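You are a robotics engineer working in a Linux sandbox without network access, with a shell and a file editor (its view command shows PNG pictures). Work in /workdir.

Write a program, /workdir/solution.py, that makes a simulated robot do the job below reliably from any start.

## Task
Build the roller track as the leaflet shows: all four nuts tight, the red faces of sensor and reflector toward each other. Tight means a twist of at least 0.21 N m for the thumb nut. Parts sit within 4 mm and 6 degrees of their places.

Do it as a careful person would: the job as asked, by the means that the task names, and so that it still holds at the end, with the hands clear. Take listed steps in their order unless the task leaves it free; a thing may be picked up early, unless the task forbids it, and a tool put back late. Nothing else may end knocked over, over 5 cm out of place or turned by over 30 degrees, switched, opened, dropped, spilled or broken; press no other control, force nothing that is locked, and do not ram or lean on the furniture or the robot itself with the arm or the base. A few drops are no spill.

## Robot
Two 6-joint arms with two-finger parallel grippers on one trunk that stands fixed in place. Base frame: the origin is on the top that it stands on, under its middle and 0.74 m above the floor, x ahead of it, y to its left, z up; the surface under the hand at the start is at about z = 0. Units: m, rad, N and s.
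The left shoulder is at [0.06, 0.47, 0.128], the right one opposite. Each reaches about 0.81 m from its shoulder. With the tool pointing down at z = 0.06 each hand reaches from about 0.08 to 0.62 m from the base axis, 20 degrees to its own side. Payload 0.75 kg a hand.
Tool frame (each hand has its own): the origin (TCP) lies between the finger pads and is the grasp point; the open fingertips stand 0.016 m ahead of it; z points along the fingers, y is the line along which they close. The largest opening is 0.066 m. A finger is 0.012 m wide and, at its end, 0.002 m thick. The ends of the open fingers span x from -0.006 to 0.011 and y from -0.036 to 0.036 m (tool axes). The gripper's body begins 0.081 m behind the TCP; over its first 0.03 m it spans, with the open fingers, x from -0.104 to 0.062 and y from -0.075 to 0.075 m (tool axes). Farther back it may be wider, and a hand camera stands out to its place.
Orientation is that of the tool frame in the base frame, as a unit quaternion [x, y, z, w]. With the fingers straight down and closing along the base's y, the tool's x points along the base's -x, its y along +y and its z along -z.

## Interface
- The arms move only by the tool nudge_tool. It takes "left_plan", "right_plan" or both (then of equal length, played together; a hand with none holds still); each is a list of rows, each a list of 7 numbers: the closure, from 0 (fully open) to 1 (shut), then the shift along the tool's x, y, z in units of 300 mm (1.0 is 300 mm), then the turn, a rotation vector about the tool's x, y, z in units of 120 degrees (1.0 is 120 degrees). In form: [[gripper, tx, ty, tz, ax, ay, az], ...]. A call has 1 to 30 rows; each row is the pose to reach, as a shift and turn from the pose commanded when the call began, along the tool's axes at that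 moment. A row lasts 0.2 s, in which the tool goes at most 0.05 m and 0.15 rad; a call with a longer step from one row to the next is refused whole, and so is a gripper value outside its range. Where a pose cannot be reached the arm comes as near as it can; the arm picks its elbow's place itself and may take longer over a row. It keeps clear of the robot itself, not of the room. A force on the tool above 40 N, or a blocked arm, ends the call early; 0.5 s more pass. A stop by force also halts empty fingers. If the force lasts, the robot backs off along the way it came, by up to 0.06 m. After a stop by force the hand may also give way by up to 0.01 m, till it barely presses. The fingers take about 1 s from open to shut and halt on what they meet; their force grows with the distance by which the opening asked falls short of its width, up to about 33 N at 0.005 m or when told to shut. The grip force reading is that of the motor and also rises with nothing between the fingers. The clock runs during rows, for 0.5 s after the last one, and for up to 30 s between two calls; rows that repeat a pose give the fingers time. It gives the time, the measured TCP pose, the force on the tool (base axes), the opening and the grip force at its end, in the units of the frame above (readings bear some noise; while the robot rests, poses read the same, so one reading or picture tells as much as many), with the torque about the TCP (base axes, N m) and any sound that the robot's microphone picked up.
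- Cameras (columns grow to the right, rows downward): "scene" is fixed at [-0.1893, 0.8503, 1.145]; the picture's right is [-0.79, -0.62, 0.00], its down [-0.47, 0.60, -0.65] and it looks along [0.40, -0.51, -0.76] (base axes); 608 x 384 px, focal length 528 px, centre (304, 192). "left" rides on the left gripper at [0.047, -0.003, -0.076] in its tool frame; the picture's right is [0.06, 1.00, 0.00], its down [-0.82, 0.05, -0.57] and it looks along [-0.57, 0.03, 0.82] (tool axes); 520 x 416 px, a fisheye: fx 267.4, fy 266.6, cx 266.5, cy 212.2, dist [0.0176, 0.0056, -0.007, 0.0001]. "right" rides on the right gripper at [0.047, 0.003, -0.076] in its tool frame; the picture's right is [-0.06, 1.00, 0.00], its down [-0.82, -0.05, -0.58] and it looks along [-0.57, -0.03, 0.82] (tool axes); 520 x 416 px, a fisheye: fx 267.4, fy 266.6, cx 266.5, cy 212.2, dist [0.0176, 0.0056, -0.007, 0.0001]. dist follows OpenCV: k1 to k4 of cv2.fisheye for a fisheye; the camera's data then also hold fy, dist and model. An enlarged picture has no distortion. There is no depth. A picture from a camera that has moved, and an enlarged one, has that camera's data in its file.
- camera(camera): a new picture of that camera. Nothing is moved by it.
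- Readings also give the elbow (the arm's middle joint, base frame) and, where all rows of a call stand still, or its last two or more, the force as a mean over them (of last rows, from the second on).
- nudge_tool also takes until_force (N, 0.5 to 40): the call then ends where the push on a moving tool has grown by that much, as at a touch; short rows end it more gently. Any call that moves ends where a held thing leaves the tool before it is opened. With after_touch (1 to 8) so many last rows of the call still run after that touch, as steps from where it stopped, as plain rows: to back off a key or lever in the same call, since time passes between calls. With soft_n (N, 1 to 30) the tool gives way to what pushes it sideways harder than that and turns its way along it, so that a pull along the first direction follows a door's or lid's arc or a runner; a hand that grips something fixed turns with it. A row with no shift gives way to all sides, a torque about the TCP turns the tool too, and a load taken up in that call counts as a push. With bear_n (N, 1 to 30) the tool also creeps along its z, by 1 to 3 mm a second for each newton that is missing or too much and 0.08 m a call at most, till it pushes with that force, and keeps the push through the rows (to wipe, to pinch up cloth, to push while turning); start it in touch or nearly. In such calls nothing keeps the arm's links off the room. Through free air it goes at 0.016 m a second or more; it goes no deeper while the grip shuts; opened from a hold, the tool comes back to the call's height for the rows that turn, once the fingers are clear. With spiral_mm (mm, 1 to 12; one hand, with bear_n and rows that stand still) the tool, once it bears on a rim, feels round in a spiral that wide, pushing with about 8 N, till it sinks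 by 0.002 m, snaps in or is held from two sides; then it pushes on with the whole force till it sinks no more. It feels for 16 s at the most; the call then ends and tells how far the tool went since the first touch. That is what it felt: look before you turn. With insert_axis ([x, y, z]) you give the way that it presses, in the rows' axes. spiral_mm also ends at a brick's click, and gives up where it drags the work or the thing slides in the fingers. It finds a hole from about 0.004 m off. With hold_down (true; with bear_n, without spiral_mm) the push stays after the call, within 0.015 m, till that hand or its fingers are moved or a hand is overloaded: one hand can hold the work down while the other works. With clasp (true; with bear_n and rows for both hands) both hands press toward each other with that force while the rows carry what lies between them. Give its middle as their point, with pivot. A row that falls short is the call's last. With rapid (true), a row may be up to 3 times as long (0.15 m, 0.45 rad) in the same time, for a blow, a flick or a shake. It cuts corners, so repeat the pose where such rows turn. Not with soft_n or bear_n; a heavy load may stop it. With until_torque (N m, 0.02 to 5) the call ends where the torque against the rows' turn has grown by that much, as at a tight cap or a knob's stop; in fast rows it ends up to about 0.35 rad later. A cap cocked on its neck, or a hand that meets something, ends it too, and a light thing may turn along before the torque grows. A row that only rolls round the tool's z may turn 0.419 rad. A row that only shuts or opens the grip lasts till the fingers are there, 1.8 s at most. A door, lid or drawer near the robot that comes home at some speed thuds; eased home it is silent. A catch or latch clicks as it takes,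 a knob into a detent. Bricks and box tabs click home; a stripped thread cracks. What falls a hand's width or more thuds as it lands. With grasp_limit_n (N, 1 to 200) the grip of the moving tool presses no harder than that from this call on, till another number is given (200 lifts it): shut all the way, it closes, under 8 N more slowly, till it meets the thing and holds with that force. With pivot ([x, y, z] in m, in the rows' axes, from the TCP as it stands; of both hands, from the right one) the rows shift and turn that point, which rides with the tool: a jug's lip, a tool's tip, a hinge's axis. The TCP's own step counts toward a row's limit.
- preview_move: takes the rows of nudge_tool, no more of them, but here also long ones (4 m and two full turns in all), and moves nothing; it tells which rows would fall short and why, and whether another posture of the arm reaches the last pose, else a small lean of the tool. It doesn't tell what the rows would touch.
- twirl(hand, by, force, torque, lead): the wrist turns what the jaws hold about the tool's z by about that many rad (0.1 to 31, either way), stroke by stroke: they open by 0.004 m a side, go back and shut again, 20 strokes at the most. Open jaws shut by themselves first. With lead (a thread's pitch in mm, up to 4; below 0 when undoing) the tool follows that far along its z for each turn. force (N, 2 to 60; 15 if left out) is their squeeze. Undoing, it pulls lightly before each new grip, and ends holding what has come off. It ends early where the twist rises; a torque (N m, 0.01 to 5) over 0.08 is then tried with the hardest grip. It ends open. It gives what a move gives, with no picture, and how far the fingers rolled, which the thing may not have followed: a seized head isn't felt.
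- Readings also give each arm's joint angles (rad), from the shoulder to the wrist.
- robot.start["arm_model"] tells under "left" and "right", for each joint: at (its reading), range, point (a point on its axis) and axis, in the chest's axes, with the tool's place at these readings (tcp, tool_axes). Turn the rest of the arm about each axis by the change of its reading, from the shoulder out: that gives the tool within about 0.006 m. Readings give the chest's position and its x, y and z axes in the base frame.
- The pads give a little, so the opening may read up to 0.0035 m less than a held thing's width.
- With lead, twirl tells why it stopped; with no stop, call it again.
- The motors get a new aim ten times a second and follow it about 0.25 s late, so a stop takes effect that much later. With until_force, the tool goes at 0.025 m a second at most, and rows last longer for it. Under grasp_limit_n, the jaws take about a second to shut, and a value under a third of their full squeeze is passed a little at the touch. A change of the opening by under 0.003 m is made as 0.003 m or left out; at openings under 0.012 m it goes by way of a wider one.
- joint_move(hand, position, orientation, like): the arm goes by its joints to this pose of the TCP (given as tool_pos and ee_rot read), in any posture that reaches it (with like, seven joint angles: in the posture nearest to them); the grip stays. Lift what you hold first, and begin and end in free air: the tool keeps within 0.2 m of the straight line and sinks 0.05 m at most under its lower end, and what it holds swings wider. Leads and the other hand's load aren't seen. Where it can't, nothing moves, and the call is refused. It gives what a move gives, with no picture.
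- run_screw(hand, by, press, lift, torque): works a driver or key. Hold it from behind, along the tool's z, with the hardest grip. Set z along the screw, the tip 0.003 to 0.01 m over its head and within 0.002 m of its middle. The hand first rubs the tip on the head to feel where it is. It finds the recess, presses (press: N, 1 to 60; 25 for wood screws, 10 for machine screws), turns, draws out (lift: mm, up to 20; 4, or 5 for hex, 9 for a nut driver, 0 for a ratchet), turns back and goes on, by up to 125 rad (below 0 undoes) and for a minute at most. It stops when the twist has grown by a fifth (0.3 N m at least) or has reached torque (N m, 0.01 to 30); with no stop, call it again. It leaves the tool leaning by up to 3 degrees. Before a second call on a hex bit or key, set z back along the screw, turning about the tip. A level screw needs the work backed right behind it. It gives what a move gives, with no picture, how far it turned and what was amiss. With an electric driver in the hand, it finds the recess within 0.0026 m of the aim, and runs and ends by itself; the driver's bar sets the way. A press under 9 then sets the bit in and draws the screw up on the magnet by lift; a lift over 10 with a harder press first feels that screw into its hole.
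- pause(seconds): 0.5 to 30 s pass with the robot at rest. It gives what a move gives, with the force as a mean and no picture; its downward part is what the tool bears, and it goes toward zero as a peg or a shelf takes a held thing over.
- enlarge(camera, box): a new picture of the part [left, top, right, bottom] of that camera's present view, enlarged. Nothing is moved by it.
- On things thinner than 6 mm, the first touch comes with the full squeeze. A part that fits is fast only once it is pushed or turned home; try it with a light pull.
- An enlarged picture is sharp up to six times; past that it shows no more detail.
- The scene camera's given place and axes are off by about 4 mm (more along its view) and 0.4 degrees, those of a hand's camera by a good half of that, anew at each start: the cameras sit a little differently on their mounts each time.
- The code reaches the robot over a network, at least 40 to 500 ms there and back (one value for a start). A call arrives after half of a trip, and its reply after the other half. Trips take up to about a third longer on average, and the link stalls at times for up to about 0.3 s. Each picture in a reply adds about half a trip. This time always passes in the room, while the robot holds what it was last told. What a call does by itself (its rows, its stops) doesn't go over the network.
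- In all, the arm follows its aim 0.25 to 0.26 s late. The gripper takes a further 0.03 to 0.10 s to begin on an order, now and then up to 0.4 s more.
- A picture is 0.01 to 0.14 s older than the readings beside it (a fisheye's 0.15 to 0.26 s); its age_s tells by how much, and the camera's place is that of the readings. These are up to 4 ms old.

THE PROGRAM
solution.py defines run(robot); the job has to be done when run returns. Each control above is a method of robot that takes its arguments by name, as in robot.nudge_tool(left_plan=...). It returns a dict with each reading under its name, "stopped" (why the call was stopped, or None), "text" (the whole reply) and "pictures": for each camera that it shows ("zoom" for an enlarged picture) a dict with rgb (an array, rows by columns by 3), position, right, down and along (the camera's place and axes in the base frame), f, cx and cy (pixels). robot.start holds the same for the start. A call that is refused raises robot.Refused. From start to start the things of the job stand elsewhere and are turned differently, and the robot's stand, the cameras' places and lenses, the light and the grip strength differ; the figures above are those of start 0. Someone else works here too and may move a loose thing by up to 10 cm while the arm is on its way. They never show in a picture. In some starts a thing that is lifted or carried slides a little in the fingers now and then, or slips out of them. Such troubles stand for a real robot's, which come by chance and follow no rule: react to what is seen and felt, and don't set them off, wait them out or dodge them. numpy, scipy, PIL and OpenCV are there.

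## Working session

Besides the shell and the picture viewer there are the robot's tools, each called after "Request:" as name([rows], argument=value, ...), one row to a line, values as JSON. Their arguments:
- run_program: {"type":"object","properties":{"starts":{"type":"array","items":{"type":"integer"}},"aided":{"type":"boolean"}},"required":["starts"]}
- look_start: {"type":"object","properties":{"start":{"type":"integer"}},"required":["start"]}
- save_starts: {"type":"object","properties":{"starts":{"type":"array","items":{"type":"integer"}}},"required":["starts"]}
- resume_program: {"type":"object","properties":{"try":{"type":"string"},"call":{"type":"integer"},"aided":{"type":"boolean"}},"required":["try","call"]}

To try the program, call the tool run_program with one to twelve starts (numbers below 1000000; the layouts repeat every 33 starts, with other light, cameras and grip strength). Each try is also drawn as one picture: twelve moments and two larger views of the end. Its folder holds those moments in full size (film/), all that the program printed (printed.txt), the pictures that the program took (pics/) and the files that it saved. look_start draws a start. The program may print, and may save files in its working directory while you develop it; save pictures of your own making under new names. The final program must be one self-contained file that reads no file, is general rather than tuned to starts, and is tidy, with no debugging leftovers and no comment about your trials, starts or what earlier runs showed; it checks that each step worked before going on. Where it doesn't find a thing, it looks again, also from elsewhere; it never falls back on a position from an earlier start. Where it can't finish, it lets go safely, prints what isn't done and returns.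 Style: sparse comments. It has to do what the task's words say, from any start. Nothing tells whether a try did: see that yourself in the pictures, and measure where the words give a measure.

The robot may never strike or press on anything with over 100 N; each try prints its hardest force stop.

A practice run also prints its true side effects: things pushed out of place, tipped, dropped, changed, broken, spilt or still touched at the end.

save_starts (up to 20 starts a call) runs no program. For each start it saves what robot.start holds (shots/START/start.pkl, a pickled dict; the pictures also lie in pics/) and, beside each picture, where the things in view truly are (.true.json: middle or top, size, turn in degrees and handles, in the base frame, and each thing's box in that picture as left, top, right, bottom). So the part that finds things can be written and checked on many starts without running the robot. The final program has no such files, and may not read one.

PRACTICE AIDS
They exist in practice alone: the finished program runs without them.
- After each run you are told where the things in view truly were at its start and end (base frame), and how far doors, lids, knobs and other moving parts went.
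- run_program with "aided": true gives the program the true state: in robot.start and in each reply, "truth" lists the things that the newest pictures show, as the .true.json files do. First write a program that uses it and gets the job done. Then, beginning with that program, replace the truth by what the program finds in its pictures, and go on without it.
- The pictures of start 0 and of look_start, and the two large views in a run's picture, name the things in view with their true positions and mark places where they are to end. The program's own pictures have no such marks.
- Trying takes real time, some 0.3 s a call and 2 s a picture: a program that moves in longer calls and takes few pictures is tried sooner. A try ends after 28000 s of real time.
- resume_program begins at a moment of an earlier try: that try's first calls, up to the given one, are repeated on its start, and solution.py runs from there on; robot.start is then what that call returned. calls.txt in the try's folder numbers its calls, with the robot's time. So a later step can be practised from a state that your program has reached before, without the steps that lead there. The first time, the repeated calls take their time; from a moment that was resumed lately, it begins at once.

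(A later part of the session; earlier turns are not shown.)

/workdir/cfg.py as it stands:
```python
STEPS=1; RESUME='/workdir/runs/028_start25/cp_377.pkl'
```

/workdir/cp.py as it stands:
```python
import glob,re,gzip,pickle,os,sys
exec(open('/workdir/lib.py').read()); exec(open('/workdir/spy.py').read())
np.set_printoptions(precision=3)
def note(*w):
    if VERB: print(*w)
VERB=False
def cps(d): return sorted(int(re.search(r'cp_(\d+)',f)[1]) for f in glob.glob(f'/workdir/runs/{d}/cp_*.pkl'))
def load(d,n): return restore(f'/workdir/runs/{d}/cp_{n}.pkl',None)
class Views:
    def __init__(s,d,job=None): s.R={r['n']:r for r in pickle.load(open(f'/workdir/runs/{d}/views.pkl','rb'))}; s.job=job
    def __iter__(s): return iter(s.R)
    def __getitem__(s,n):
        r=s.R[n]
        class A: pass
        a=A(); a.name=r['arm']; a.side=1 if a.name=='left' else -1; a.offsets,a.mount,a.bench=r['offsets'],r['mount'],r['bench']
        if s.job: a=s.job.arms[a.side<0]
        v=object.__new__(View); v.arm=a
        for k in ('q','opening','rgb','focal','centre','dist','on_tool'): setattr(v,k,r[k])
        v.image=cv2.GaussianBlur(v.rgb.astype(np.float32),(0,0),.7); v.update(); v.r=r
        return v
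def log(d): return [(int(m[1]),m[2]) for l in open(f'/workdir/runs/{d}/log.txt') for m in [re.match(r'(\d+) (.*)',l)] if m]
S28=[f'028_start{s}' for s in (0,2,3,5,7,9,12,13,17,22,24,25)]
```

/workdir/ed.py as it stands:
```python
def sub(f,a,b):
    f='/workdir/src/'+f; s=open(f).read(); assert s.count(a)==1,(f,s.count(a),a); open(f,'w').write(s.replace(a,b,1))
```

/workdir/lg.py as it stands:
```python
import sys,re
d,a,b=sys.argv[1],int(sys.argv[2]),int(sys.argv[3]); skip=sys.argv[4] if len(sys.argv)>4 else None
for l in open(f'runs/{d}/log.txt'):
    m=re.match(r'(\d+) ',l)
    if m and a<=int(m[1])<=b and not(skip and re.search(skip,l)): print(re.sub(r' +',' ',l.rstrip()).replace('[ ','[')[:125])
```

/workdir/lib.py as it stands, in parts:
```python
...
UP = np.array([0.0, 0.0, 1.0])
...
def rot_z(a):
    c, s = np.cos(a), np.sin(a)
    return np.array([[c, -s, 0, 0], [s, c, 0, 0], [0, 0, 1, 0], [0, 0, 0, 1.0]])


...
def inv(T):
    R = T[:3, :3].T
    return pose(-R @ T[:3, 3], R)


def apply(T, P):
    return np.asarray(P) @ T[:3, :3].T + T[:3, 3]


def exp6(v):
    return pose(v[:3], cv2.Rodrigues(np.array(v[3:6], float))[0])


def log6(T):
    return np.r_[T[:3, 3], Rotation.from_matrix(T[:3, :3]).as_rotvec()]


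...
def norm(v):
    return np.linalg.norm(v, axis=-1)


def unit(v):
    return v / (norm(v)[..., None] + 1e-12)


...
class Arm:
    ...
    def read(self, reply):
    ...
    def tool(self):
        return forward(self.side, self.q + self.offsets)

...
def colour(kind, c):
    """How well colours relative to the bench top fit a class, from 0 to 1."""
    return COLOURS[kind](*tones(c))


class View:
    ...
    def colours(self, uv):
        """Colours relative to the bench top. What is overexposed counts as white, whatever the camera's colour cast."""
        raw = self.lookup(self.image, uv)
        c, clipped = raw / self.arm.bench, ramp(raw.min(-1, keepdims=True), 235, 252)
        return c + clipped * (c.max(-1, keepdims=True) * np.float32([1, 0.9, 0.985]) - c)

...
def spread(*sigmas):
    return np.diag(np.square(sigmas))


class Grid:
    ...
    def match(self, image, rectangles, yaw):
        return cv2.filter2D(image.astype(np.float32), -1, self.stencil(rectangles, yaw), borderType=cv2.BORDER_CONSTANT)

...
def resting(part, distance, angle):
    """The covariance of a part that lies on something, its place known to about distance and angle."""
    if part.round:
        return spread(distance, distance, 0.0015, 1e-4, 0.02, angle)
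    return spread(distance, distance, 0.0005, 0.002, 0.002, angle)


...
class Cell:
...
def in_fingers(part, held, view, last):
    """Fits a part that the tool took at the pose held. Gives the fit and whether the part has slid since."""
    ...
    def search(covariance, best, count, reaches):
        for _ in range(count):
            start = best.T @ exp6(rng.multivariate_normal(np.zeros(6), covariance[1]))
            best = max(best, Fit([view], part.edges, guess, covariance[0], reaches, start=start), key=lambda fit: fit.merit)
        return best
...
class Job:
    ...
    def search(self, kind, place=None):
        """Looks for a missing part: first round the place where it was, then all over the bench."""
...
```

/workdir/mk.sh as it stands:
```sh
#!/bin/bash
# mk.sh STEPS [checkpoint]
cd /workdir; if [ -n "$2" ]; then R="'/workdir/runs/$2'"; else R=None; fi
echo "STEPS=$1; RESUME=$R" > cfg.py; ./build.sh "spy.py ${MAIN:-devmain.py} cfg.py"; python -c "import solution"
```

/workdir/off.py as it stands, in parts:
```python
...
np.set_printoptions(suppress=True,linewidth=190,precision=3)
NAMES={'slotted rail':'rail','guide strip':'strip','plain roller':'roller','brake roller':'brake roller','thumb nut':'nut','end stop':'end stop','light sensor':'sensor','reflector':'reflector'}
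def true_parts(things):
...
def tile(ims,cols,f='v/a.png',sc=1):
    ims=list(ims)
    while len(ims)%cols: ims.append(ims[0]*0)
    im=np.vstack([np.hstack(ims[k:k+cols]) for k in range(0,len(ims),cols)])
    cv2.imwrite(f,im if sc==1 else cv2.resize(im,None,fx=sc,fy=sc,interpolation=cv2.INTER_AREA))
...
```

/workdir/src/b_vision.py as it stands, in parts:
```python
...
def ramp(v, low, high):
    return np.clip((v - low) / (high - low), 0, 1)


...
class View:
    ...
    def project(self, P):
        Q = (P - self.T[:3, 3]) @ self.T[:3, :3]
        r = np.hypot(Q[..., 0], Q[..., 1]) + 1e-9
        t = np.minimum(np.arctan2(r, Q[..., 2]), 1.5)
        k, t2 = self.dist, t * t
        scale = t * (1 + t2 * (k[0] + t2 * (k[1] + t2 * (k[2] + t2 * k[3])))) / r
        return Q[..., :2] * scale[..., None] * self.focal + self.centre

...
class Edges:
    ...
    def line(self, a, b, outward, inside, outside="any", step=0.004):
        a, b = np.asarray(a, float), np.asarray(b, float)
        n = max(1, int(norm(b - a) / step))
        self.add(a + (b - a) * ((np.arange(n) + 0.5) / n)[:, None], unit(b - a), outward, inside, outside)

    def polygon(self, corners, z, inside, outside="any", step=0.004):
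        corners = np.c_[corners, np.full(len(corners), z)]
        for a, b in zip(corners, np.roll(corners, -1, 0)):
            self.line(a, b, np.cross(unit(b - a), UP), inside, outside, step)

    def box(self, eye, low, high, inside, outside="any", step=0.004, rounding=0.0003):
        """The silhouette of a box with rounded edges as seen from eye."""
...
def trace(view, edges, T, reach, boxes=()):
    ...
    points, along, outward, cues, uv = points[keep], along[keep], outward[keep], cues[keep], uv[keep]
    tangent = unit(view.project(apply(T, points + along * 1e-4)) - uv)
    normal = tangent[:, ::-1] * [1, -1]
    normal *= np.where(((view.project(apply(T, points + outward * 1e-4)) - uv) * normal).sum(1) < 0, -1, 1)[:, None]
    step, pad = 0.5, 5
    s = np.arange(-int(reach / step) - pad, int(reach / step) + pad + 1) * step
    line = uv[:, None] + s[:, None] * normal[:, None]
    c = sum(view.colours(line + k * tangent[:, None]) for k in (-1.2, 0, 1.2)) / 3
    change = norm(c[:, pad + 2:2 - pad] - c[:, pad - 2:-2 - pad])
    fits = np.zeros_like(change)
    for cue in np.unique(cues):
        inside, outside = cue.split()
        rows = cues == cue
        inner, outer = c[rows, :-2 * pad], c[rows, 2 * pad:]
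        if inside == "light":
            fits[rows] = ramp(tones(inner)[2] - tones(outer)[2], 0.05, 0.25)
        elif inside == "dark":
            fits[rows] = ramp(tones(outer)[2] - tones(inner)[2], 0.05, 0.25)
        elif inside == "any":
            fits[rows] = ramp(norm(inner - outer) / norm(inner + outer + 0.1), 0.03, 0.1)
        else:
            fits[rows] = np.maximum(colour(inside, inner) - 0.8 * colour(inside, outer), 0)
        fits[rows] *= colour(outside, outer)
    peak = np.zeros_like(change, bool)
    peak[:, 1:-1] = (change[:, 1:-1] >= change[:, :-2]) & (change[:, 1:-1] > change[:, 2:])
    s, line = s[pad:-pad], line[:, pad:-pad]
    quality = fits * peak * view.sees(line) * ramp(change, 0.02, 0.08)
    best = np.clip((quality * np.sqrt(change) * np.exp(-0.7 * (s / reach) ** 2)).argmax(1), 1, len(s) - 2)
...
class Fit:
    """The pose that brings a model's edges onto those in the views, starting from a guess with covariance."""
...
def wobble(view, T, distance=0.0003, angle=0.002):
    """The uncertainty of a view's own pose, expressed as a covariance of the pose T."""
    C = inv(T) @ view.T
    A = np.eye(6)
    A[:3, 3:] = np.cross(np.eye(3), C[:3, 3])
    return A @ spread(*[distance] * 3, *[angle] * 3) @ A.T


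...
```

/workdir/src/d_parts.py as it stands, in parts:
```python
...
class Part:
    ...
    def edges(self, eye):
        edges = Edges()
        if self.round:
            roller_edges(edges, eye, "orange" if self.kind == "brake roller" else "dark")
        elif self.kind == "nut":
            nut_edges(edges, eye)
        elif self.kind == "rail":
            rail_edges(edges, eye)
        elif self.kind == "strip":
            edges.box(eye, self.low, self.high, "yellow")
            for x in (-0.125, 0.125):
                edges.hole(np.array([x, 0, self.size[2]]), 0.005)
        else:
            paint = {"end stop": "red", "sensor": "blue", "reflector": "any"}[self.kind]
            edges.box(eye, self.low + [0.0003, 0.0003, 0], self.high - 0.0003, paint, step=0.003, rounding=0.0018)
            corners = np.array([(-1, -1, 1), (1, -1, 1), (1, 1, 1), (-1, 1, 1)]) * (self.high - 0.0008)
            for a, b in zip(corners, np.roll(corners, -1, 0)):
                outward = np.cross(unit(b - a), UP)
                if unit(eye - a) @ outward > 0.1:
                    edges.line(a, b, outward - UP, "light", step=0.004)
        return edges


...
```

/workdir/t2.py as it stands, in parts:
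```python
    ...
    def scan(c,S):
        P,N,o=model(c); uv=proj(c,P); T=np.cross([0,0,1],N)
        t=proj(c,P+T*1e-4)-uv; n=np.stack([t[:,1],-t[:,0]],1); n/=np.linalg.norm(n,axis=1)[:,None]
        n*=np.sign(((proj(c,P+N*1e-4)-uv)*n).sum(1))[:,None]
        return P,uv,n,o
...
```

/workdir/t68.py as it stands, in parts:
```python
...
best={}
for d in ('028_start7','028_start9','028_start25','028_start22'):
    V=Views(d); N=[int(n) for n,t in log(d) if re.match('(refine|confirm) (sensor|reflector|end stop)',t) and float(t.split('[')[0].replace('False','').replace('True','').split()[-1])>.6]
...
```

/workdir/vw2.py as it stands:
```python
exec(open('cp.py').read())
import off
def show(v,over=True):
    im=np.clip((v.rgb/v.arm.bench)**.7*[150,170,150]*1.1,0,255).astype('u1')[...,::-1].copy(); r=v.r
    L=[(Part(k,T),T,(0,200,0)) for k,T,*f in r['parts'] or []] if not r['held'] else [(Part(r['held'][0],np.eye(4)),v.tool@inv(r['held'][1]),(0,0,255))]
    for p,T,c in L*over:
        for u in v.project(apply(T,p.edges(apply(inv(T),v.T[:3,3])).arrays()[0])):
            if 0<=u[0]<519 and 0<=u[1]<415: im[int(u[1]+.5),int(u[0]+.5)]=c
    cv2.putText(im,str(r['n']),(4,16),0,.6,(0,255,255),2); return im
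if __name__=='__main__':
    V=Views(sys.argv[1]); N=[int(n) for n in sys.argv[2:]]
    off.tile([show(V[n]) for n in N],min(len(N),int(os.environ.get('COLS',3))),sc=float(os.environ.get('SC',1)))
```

```bash
cd /workdir && cat > t71.py <<'E'
exec(open('cp.py').read())
import off
ims=[]; store=[]
for d in ('028_start7','028_start9','028_start22','028_start25'):
    V=Views(d); L=log(d)
    for kind in ('sensor','reflector','end stop'):
        N=[(n,t) for n,t in L if re.match('(in hand|refine|confirm) '+kind,t)]
        for n,t in N:
            store.append((d,t,V.R[n]))
        H=[n for n,t in N if t.startswith('in hand')]
        for n in ([H[0],H[-1]] if kind!='end stop' else H[:1]):
            v=V[n]; im=np.clip((v.rgb/v.arm.bench)**.7*[150,170,150]*1.1,0,255).astype('u1')[...,::-1].copy()
            im=cv2.resize(im[60:290,180:350],None,fx=1.45,fy=1.45,interpolation=cv2.INTER_CUBIC); cv2.putText(im,d[9:]+' %d'%n,(4,16),0,.6,(0,255,255),2); ims.append(im)
pickle.dump(store,open('v/boxviews.pkl','wb')); print(len(store))
off.tile(ims,7)
E
timeout 200 python t71.py
```

```text
211
```

View /workdir/v/a.png

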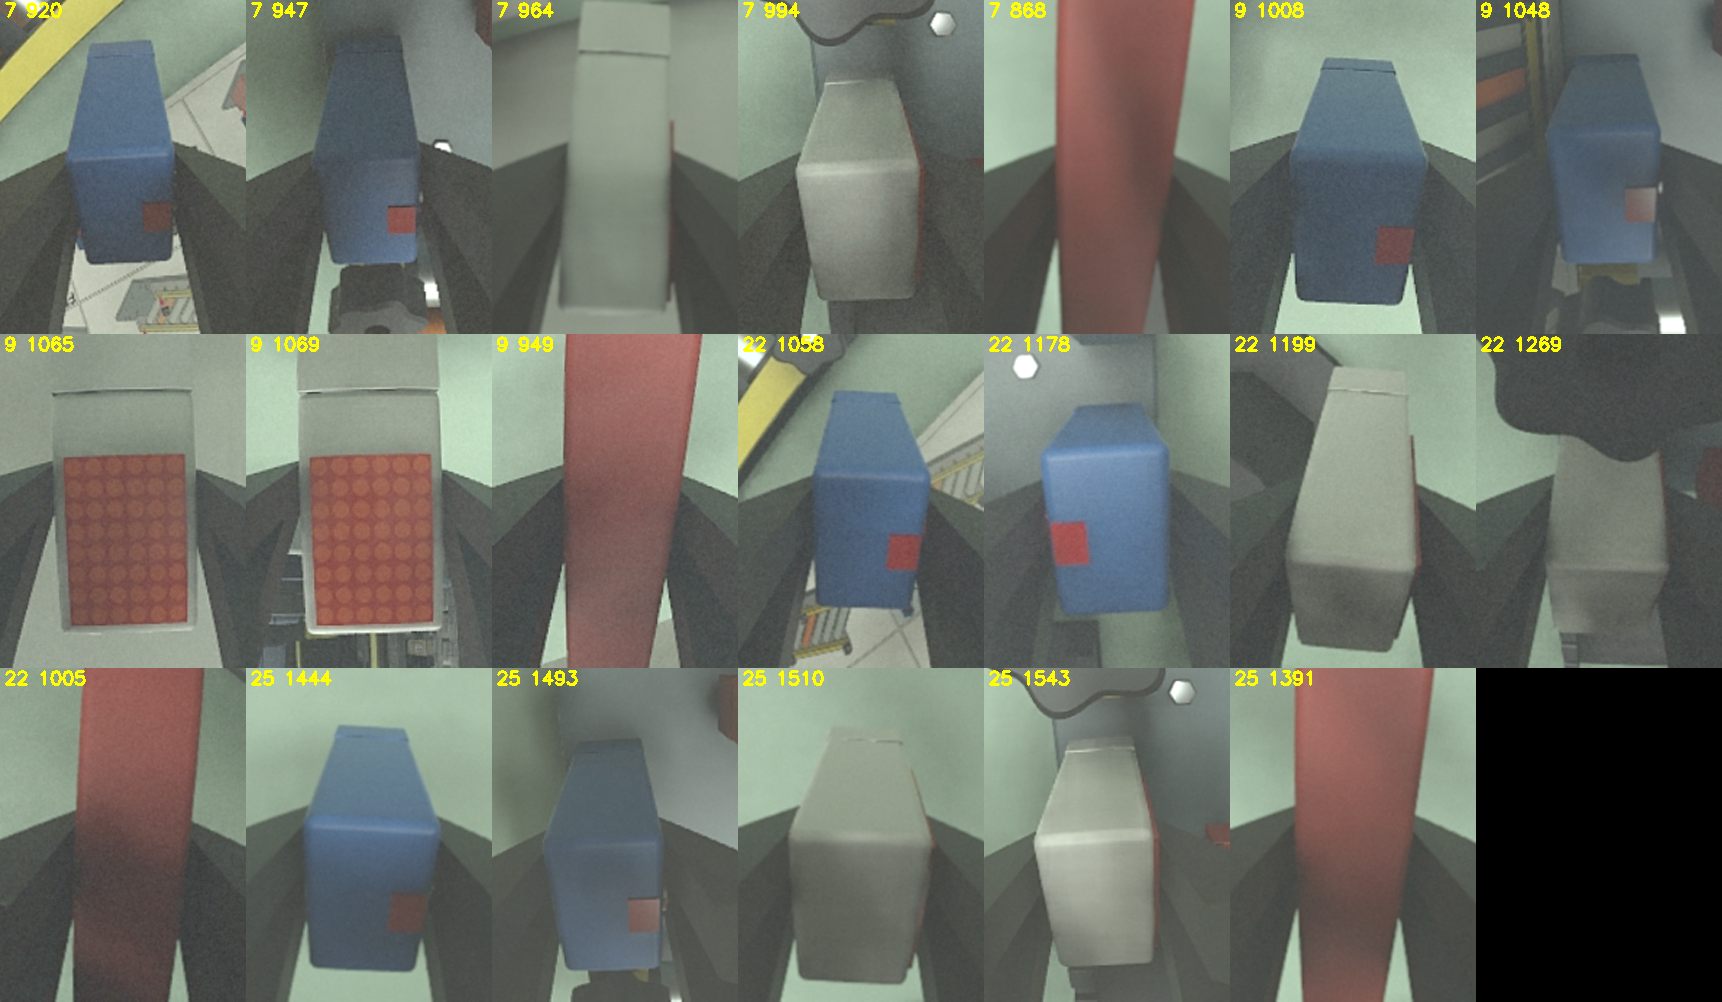

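```bash
cd /workdir && cat ed.py; cat > t72.py <<'E'
exec(open('cp.py').read())
import off
S=pickle.load(open('v/boxviews.pkl','rb'))
class VV(Views):
    def __init__(s,R): s.R=R; s.job=None
cur=None; ims=[]; out={}
for d,t,r in S:
    v=VV({0:r})[0]; kind=re.search('sensor|reflector|end stop',t)[0]
    if len(sys.argv)>1 and kind not in sys.argv[1]: continue
    p=Part(kind,np.eye(4)); p.faced=True
    if t.startswith('in hand'):
        if cur is None: cur=last=r['held'][1]; row=out.setdefault((d[9:],kind,r['n']),[])
        fit,slid=in_fingers(p,cur,v,last); last=inv(fit.T)@v.tool
        e=log6(cur@inv(v.tool)@fit.T)*1e3
        row.append('%.2f%s(%.1f,%.1f)'%(fit.score,'S'*slid,e[0],e[2]))
        if slid: cur=last
        T=fit.T
    else:
        cur=None
        p.T=min([T for k,T,f in r['parts'] if k==kind],key=lambda T:norm(T[:3,3]-v.tool[:3,3]))
        fit=Fit([v],p.edges,p.T,resting(p,.003,.15)+wobble(v,p.T),(9,6,4,2.5)); out.setdefault((d[9:],kind,'refine'),[]).append('%.2f'%fit.score)
    if str(r['n']) in sys.argv[2:]:
        im=np.clip((v.rgb/v.arm.bench)**.7*[150,170,150]*1.1,0,255).astype('u1')[...,::-1].copy(); im=cv2.resize(im,None,fx=2,fy=2,interpolation=cv2.INTER_CUBIC)
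        for u,a in zip(v.project(apply(fit.T,fit.points)),fit.agree): cv2.circle(im,tuple(np.int32(u*2+1)),1,(0,int(255*a),int(255*(1-a))),-1)
        ims.append(im[100:580,360:700])
for k,row in out.items(): print(*k,' '.join(row[:12]))
if ims: off.tile(ims,min(len(ims),5))
E
python - <<'E'
from ed import sub
sub('b_vision.py','''    change = norm(c[:, pad + 2:2 - pad] - c[:, pad - 2:-2 - pad])
''','''    change = norm(c[:, pad + 2:2 - pad] - c[:, pad - 2:-2 - pad])
    ridge = norm(2 * c[:, pad:-pad] - c[:, pad + 3:3 - pad] - c[:, pad - 3:-3 - pad])
''')
sub('b_vision.py','''        elif inside == "any":
''','''        elif inside == "seam":
            change[rows] = ridge[rows]
            fits[rows] = ramp(ridge[rows] / (norm(inner - outer) + 0.02), 0.5, 1.5)
        elif inside == "any":
''')
sub('d_parts.py','''            paint = {"end stop": "red", "sensor": "blue", "reflector": "any"}[self.kind]
            edges.box(eye, self.low + [0.0003, 0.0003, 0], self.high - 0.0003, paint, step=0.003, rounding=0.0018)
            corners = np.array([(-1, -1, 1), (1, -1, 1), (1, 1, 1), (-1, 1, 1)]) * (self.high - 0.0008)
            for a, b in zip(corners, np.roll(corners, -1, 0)):
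                outward = np.cross(unit(b - a), UP)
                if unit(eye - a) @ outward > 0.1:
                    edges.line(a, b, outward - UP, "light", step=0.004)
        return edges
''','''            near = norm(eye - self.size * [0, 0, 0.5]) < 0.2
            paint = {"end stop": "red", "sensor": "any" if near else "blue", "reflector": "any"}[self.kind]
            edges.box(eye, self.low + [0.0003, 0.0003, 0], self.high - 0.0003, paint, step=0.003, rounding=0.0018)
            for a, b, outward in facing_sides(eye, self.high - 0.0008):
                edges.line(a, b, outward - UP, "any" if near else "light")
            if near and self.kind != "end stop":
                housing_edges(edges, eye, self.kind, self.faced)
        return edges


def facing_sides(eye, corner):
    """The level edges round a box at the height of its corner that face the eye, with their outward directions."""
    corners = np.array([(-1, -1, 1), (1, -1, 1), (1, 1, 1), (-1, 1, 1)]) * corner
    sides = [(a, b, np.cross(unit(b - a), UP)) for a, b in zip(corners, np.roll(corners, -1, 0))]
    return [(a, b, outward) for a, b, outward in sides if unit(eye - a) @ outward > 0.1]


def housing_edges(edges, eye, kind, faced):
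    """The seam above the foot of a sensor or reflector, and its red marks."""
    for a, b, _ in facing_sides(eye, np.array([0.0167, 0.0107, 0.018])):
        edges.line(0.9 * a + 0.1 * b, 0.1 * a + 0.9 * b, -UP, "seam", step=0.002)
    if faced and kind == "sensor" and eye[2] > 0.09:
        edges.polygon([(-0.0035, 0.0035), (0.0035, 0.0035), (0.0035, 0.0105), (-0.0035, 0.0105)], 0.0757, "warm", step=0.0015)
    if faced and kind == "reflector" and eye[1] > 0.025:
        corners = np.array([(-0.0145, 0.012, 0.03), (0.0145, 0.012, 0.03), (0.0145, 0.012, 0.072), (-0.0145, 0.012, 0.072)])
        for a, b in zip(corners, np.roll(corners, -1, 0)):
            edges.line(a, b, np.cross(b - a, [0, -1, 0]), "warm", step=0.003)
''')
E
./mk.sh 1; timeout 550 python t72.py "sensor reflector" 920 947 964 994 1065 1090 1178 1199 1510 1444
```

```text
def sub(f,a,b):
    f='/workdir/src/'+f; s=open(f).read(); assert s.count(a)==1,(f,s.count(a),a); open(f,'w').write(s.replace(a,b,1))
7 sensor refine 0.67 0.76 0.40 0.74
7 sensor 920 0.84(-0.1,1.7) 0.76(0.5,1.9) 0.73(0.3,2.1) 0.84(0.3,2.1) 0.73S(-1.1,2.8) 0.80(-0.1,0.1) 0.72(-0.7,-0.4) 0.68(-0.5,-0.3)
7 reflector refine 0.74 0.75 0.93 0.87 0.84 0.58
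7 reflector 964 0.77S(-0.7,0.2) 0.80(-0.1,0.6) 0.82(-0.0,0.3)
7 reflector 983 0.87(0.4,0.4) 0.89(0.7,0.5) 0.82(1.1,0.5) 0.81(0.8,0.6)
9 sensor refine 0.56 0.62 0.45 0.61 0.52 0.79
9 sensor 1008 0.91(-1.1,0.4) 0.90(-1.2,0.3) 0.83(-1.1,0.3)
9 sensor 1029 0.85S(-0.4,3.2) 0.63(-0.1,-0.0) 0.67(0.2,0.1) 0.57(-0.1,0.3) 0.67(-0.1,-0.2) 0.69(-0.1,0.1)
9 reflector refine 0.73 0.59 0.20 0.22 0.29 0.26 0.13 0.09 0.18 0.24 0.30 0.26
9 reflector 1065 0.52S(-3.3,0.5) 0.75(0.0,-0.1) 0.71(-0.2,0.1)
22 sensor refine 0.80 0.74 0.66 0.83 0.91 0.52 0.71 0.88 0.76
22 sensor 1058 0.85S(-0.9,4.2) 0.86(-0.1,-0.1) 0.82(-0.4,-0.4)
22 sensor 1090 0.78(0.8,-0.0) 0.88(-0.3,-0.8) 0.85(0.2,-0.9) 0.88(-0.0,-0.8) 0.83(-0.1,-0.8) 0.91(0.2,-0.9) 0.86(0.0,-1.2) 0.82(-0.6,-1.0) 0.85(-0.2,-1.3) 0.89(-0.2,-0.9) 0.88(-0.9,-0.5) 0.93(-1.0,-0.9)
22 reflector refine 0.78 0.84 0.75 0.89 0.43
22 reflector 1199 0.67S(0.2,0.9) 0.80(-1.1,-0.6) 0.73(-1.8,0.1) 0.67(-2.3,0.1) 0.62S(-5.2,0.7) 0.65(0.5,-0.1) 0.61(0.3,0.1) 0.71(0.4,-0.1) 0.51S(-1.4,-5.2) 0.63(1.1,0.8) 0.55(0.4,0.9) 0.67(0.8,0.9)
25 sensor refine 0.71 0.74 0.38 0.37 0.79 0.42 0.79
25 sensor 1444 0.85(-0.4,1.1) 0.77(0.1,0.8) 0.68(-0.2,0.9)
25 sensor 1474 0.86(-0.9,0.7) 0.65(-0.2,-0.3) 0.58(0.1,0.5) 0.71(0.3,0.5) 0.62(0.0,0.3) 0.58(0.2,0.3)
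25 reflector refine 0.67 0.55 0.59 0.53 0.97 0.66
25 reflector 1510 0.47S(-0.1,3.3) 0.39(0.3,0.4) 0.70(0.3,0.1)
25 reflector 1531 0.55(-0.9,0.7) 0.93(-0.7,1.4) 0.90(-0.6,1.0) 0.80(-0.3,0.5)
```

View /workdir/v/a.png

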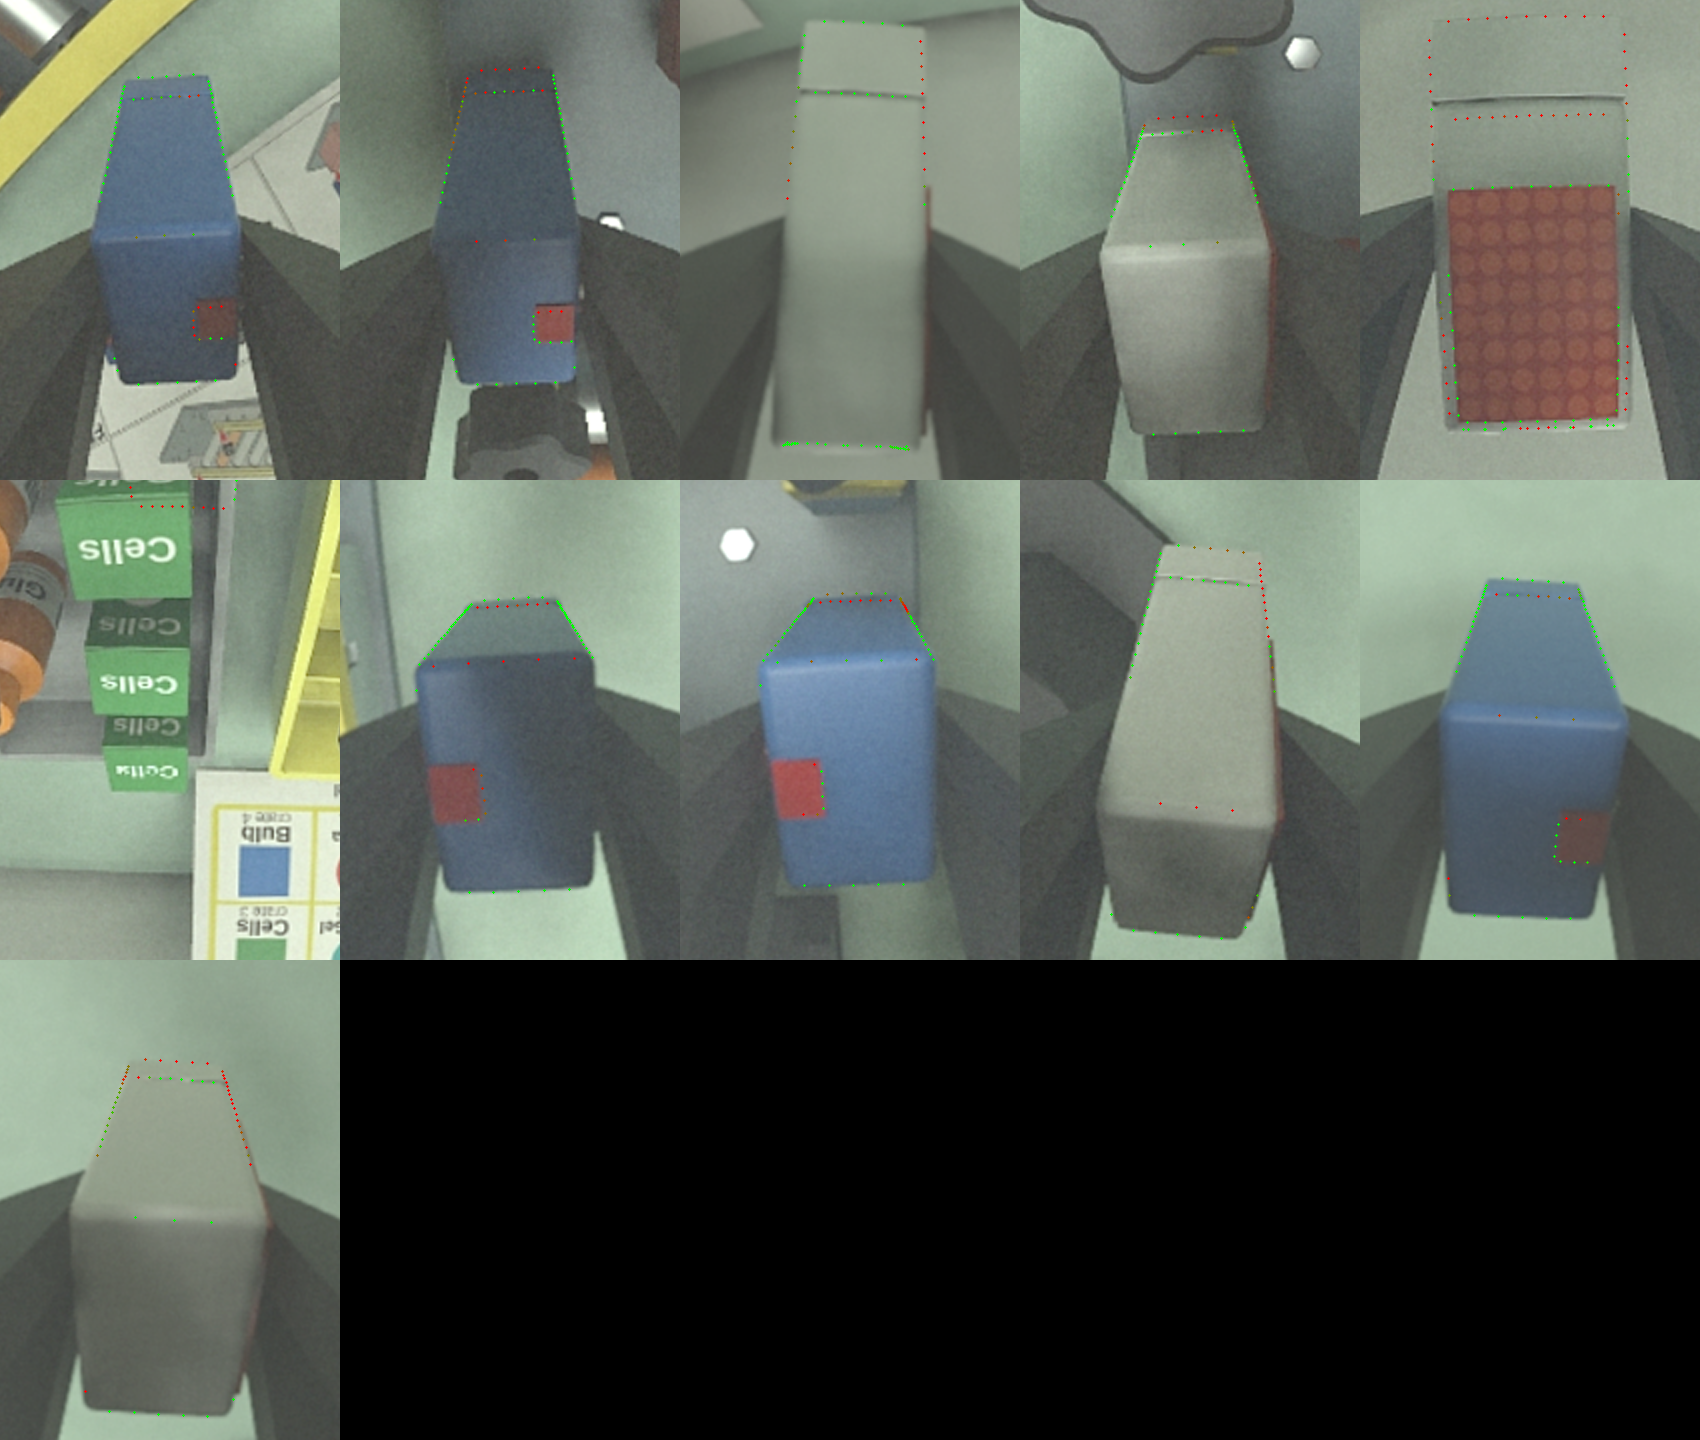

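```bash
cd /workdir && cat > t73.py <<'E'
exec(open('cp.py').read())
S=pickle.load(open('v/boxviews.pkl','rb'))
class VV(Views):
    def __init__(s,R): s.R=R; s.job=None
h=[r for d,t,r in S if r['n']==1065 and d.endswith('t9')][0]['held'][1]
for d,t,r in S:
    if d.endswith('t9') and r['n'] in(1065,1067,1069):
        v=VV({0:r})[0]; p=Part('reflector',v.tool@inv(h)); p.faced=False
        rng=np.random.default_rng(0); C=spread(.002,.003,.002,.05,.02,.02)
        f=max((Fit([v],p.edges,p.T,C,(6,4,2.5),start=p.T@exp6(rng.multivariate_normal(np.zeros(6),C))) for i in range(40)),key=lambda f:f.merit)
        print(r['n'],round(f.score,2),log6(inv(p.T)@f.T)*1e3)
        z=np.arange(.02,.08,.0001); c=colour('warm',v.colours(v.project(apply(f.T,np.c_[0*z+.002,0*z+.012,z]))))>.5; print(z[c][[0,-1]]*1e3)
        x=np.arange(-.02,.02,.0001); c=colour('warm',v.colours(v.project(apply(f.T,np.c_[x,0*x+.012,0*x+.05]))))>.5; print(x[c][[0,-1]]*1e3)
E
timeout 100 python t73.py
```

```text
1065 0.44 [-1.42  -0.446 -2.035 -3.357 12.605  0.935]
[33.7 73.6]
[-12.7  15.3]
1067 0.64 [ -2.164   0.146  -1.08  -35.322  18.851   0.313]
[33.2 72.1]
[-12.   15.4]
1069 0.59 [ -2.237  -0.768  -2.078 -15.184  16.073  -0.057]
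[33.7 73.5]
[-12.5  15.6]
```

```bash
cd /workdir
python - <<'E'
from ed import sub
sub('d_parts.py','[(-0.0145, 0.012, 0.03), (0.0145, 0.012, 0.03), (0.0145, 0.012, 0.072), (-0.0145, 0.012, 0.072)]','[(-0.014, 0.012, 0.0325), (0.014, 0.012, 0.0325), (0.014, 0.012, 0.0725), (-0.014, 0.012, 0.0725)]')
E
python lg.py 028_start5 118 175 | cut -c1-150 | head -20;  python lg.py 028_start9 1077 1100 | cut -c1-150 | head; timeout 100 python - <<'E'
import sys; sys.argv=['x']
exec(open('vw2.py').read().split("if __name__")[0])
V=Views('028_start5'); N=[n for n in V if n>126][:3]; print(N); ims=[show(V[n],False) for n in N]
V=Views('028_start9'); N=[n for n in V if n>=1077][:3]; print(N); ims+=[show(V[n],False) for n in N]
off.tile(ims,3,sc=.9)
E
```

```text
121 confirm rail 148 0.91 0.92 False [0.2 0.1 -0.1 0. 0.7 -1.7]
121 == left rail -> near rail 2.5 tilt 35
124 refine rail 103 0.74 [-0.5 -0.1 0. -0. 0.1 1.3]
126 refine rail 138 0.6 [0.7 0.3 0.1 0. -0.9 -2.1]
129 grip [0.8 0.5 1.6 -1.5 -2.3 -0.1] [0.7 0.3 1.8 -0.2 -3.4 -2.5] 0.0179
131 ! nudge_tool stopped in row 5 (left hand): the held thing left the tool; the commanded pose is now the measured one
131 FAILED the left arm was stopped: stopped in row 5 (left hand): the held thing left the tool; the commanded pose is now th
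1077 refine reflector 79 0.2 [1.9 1.4 0. -0.1 -0.2 -10.5]
1077 FAILED the reflector is not where it should be
[134, 136, 138]
[1077, 1080, 1082]
```

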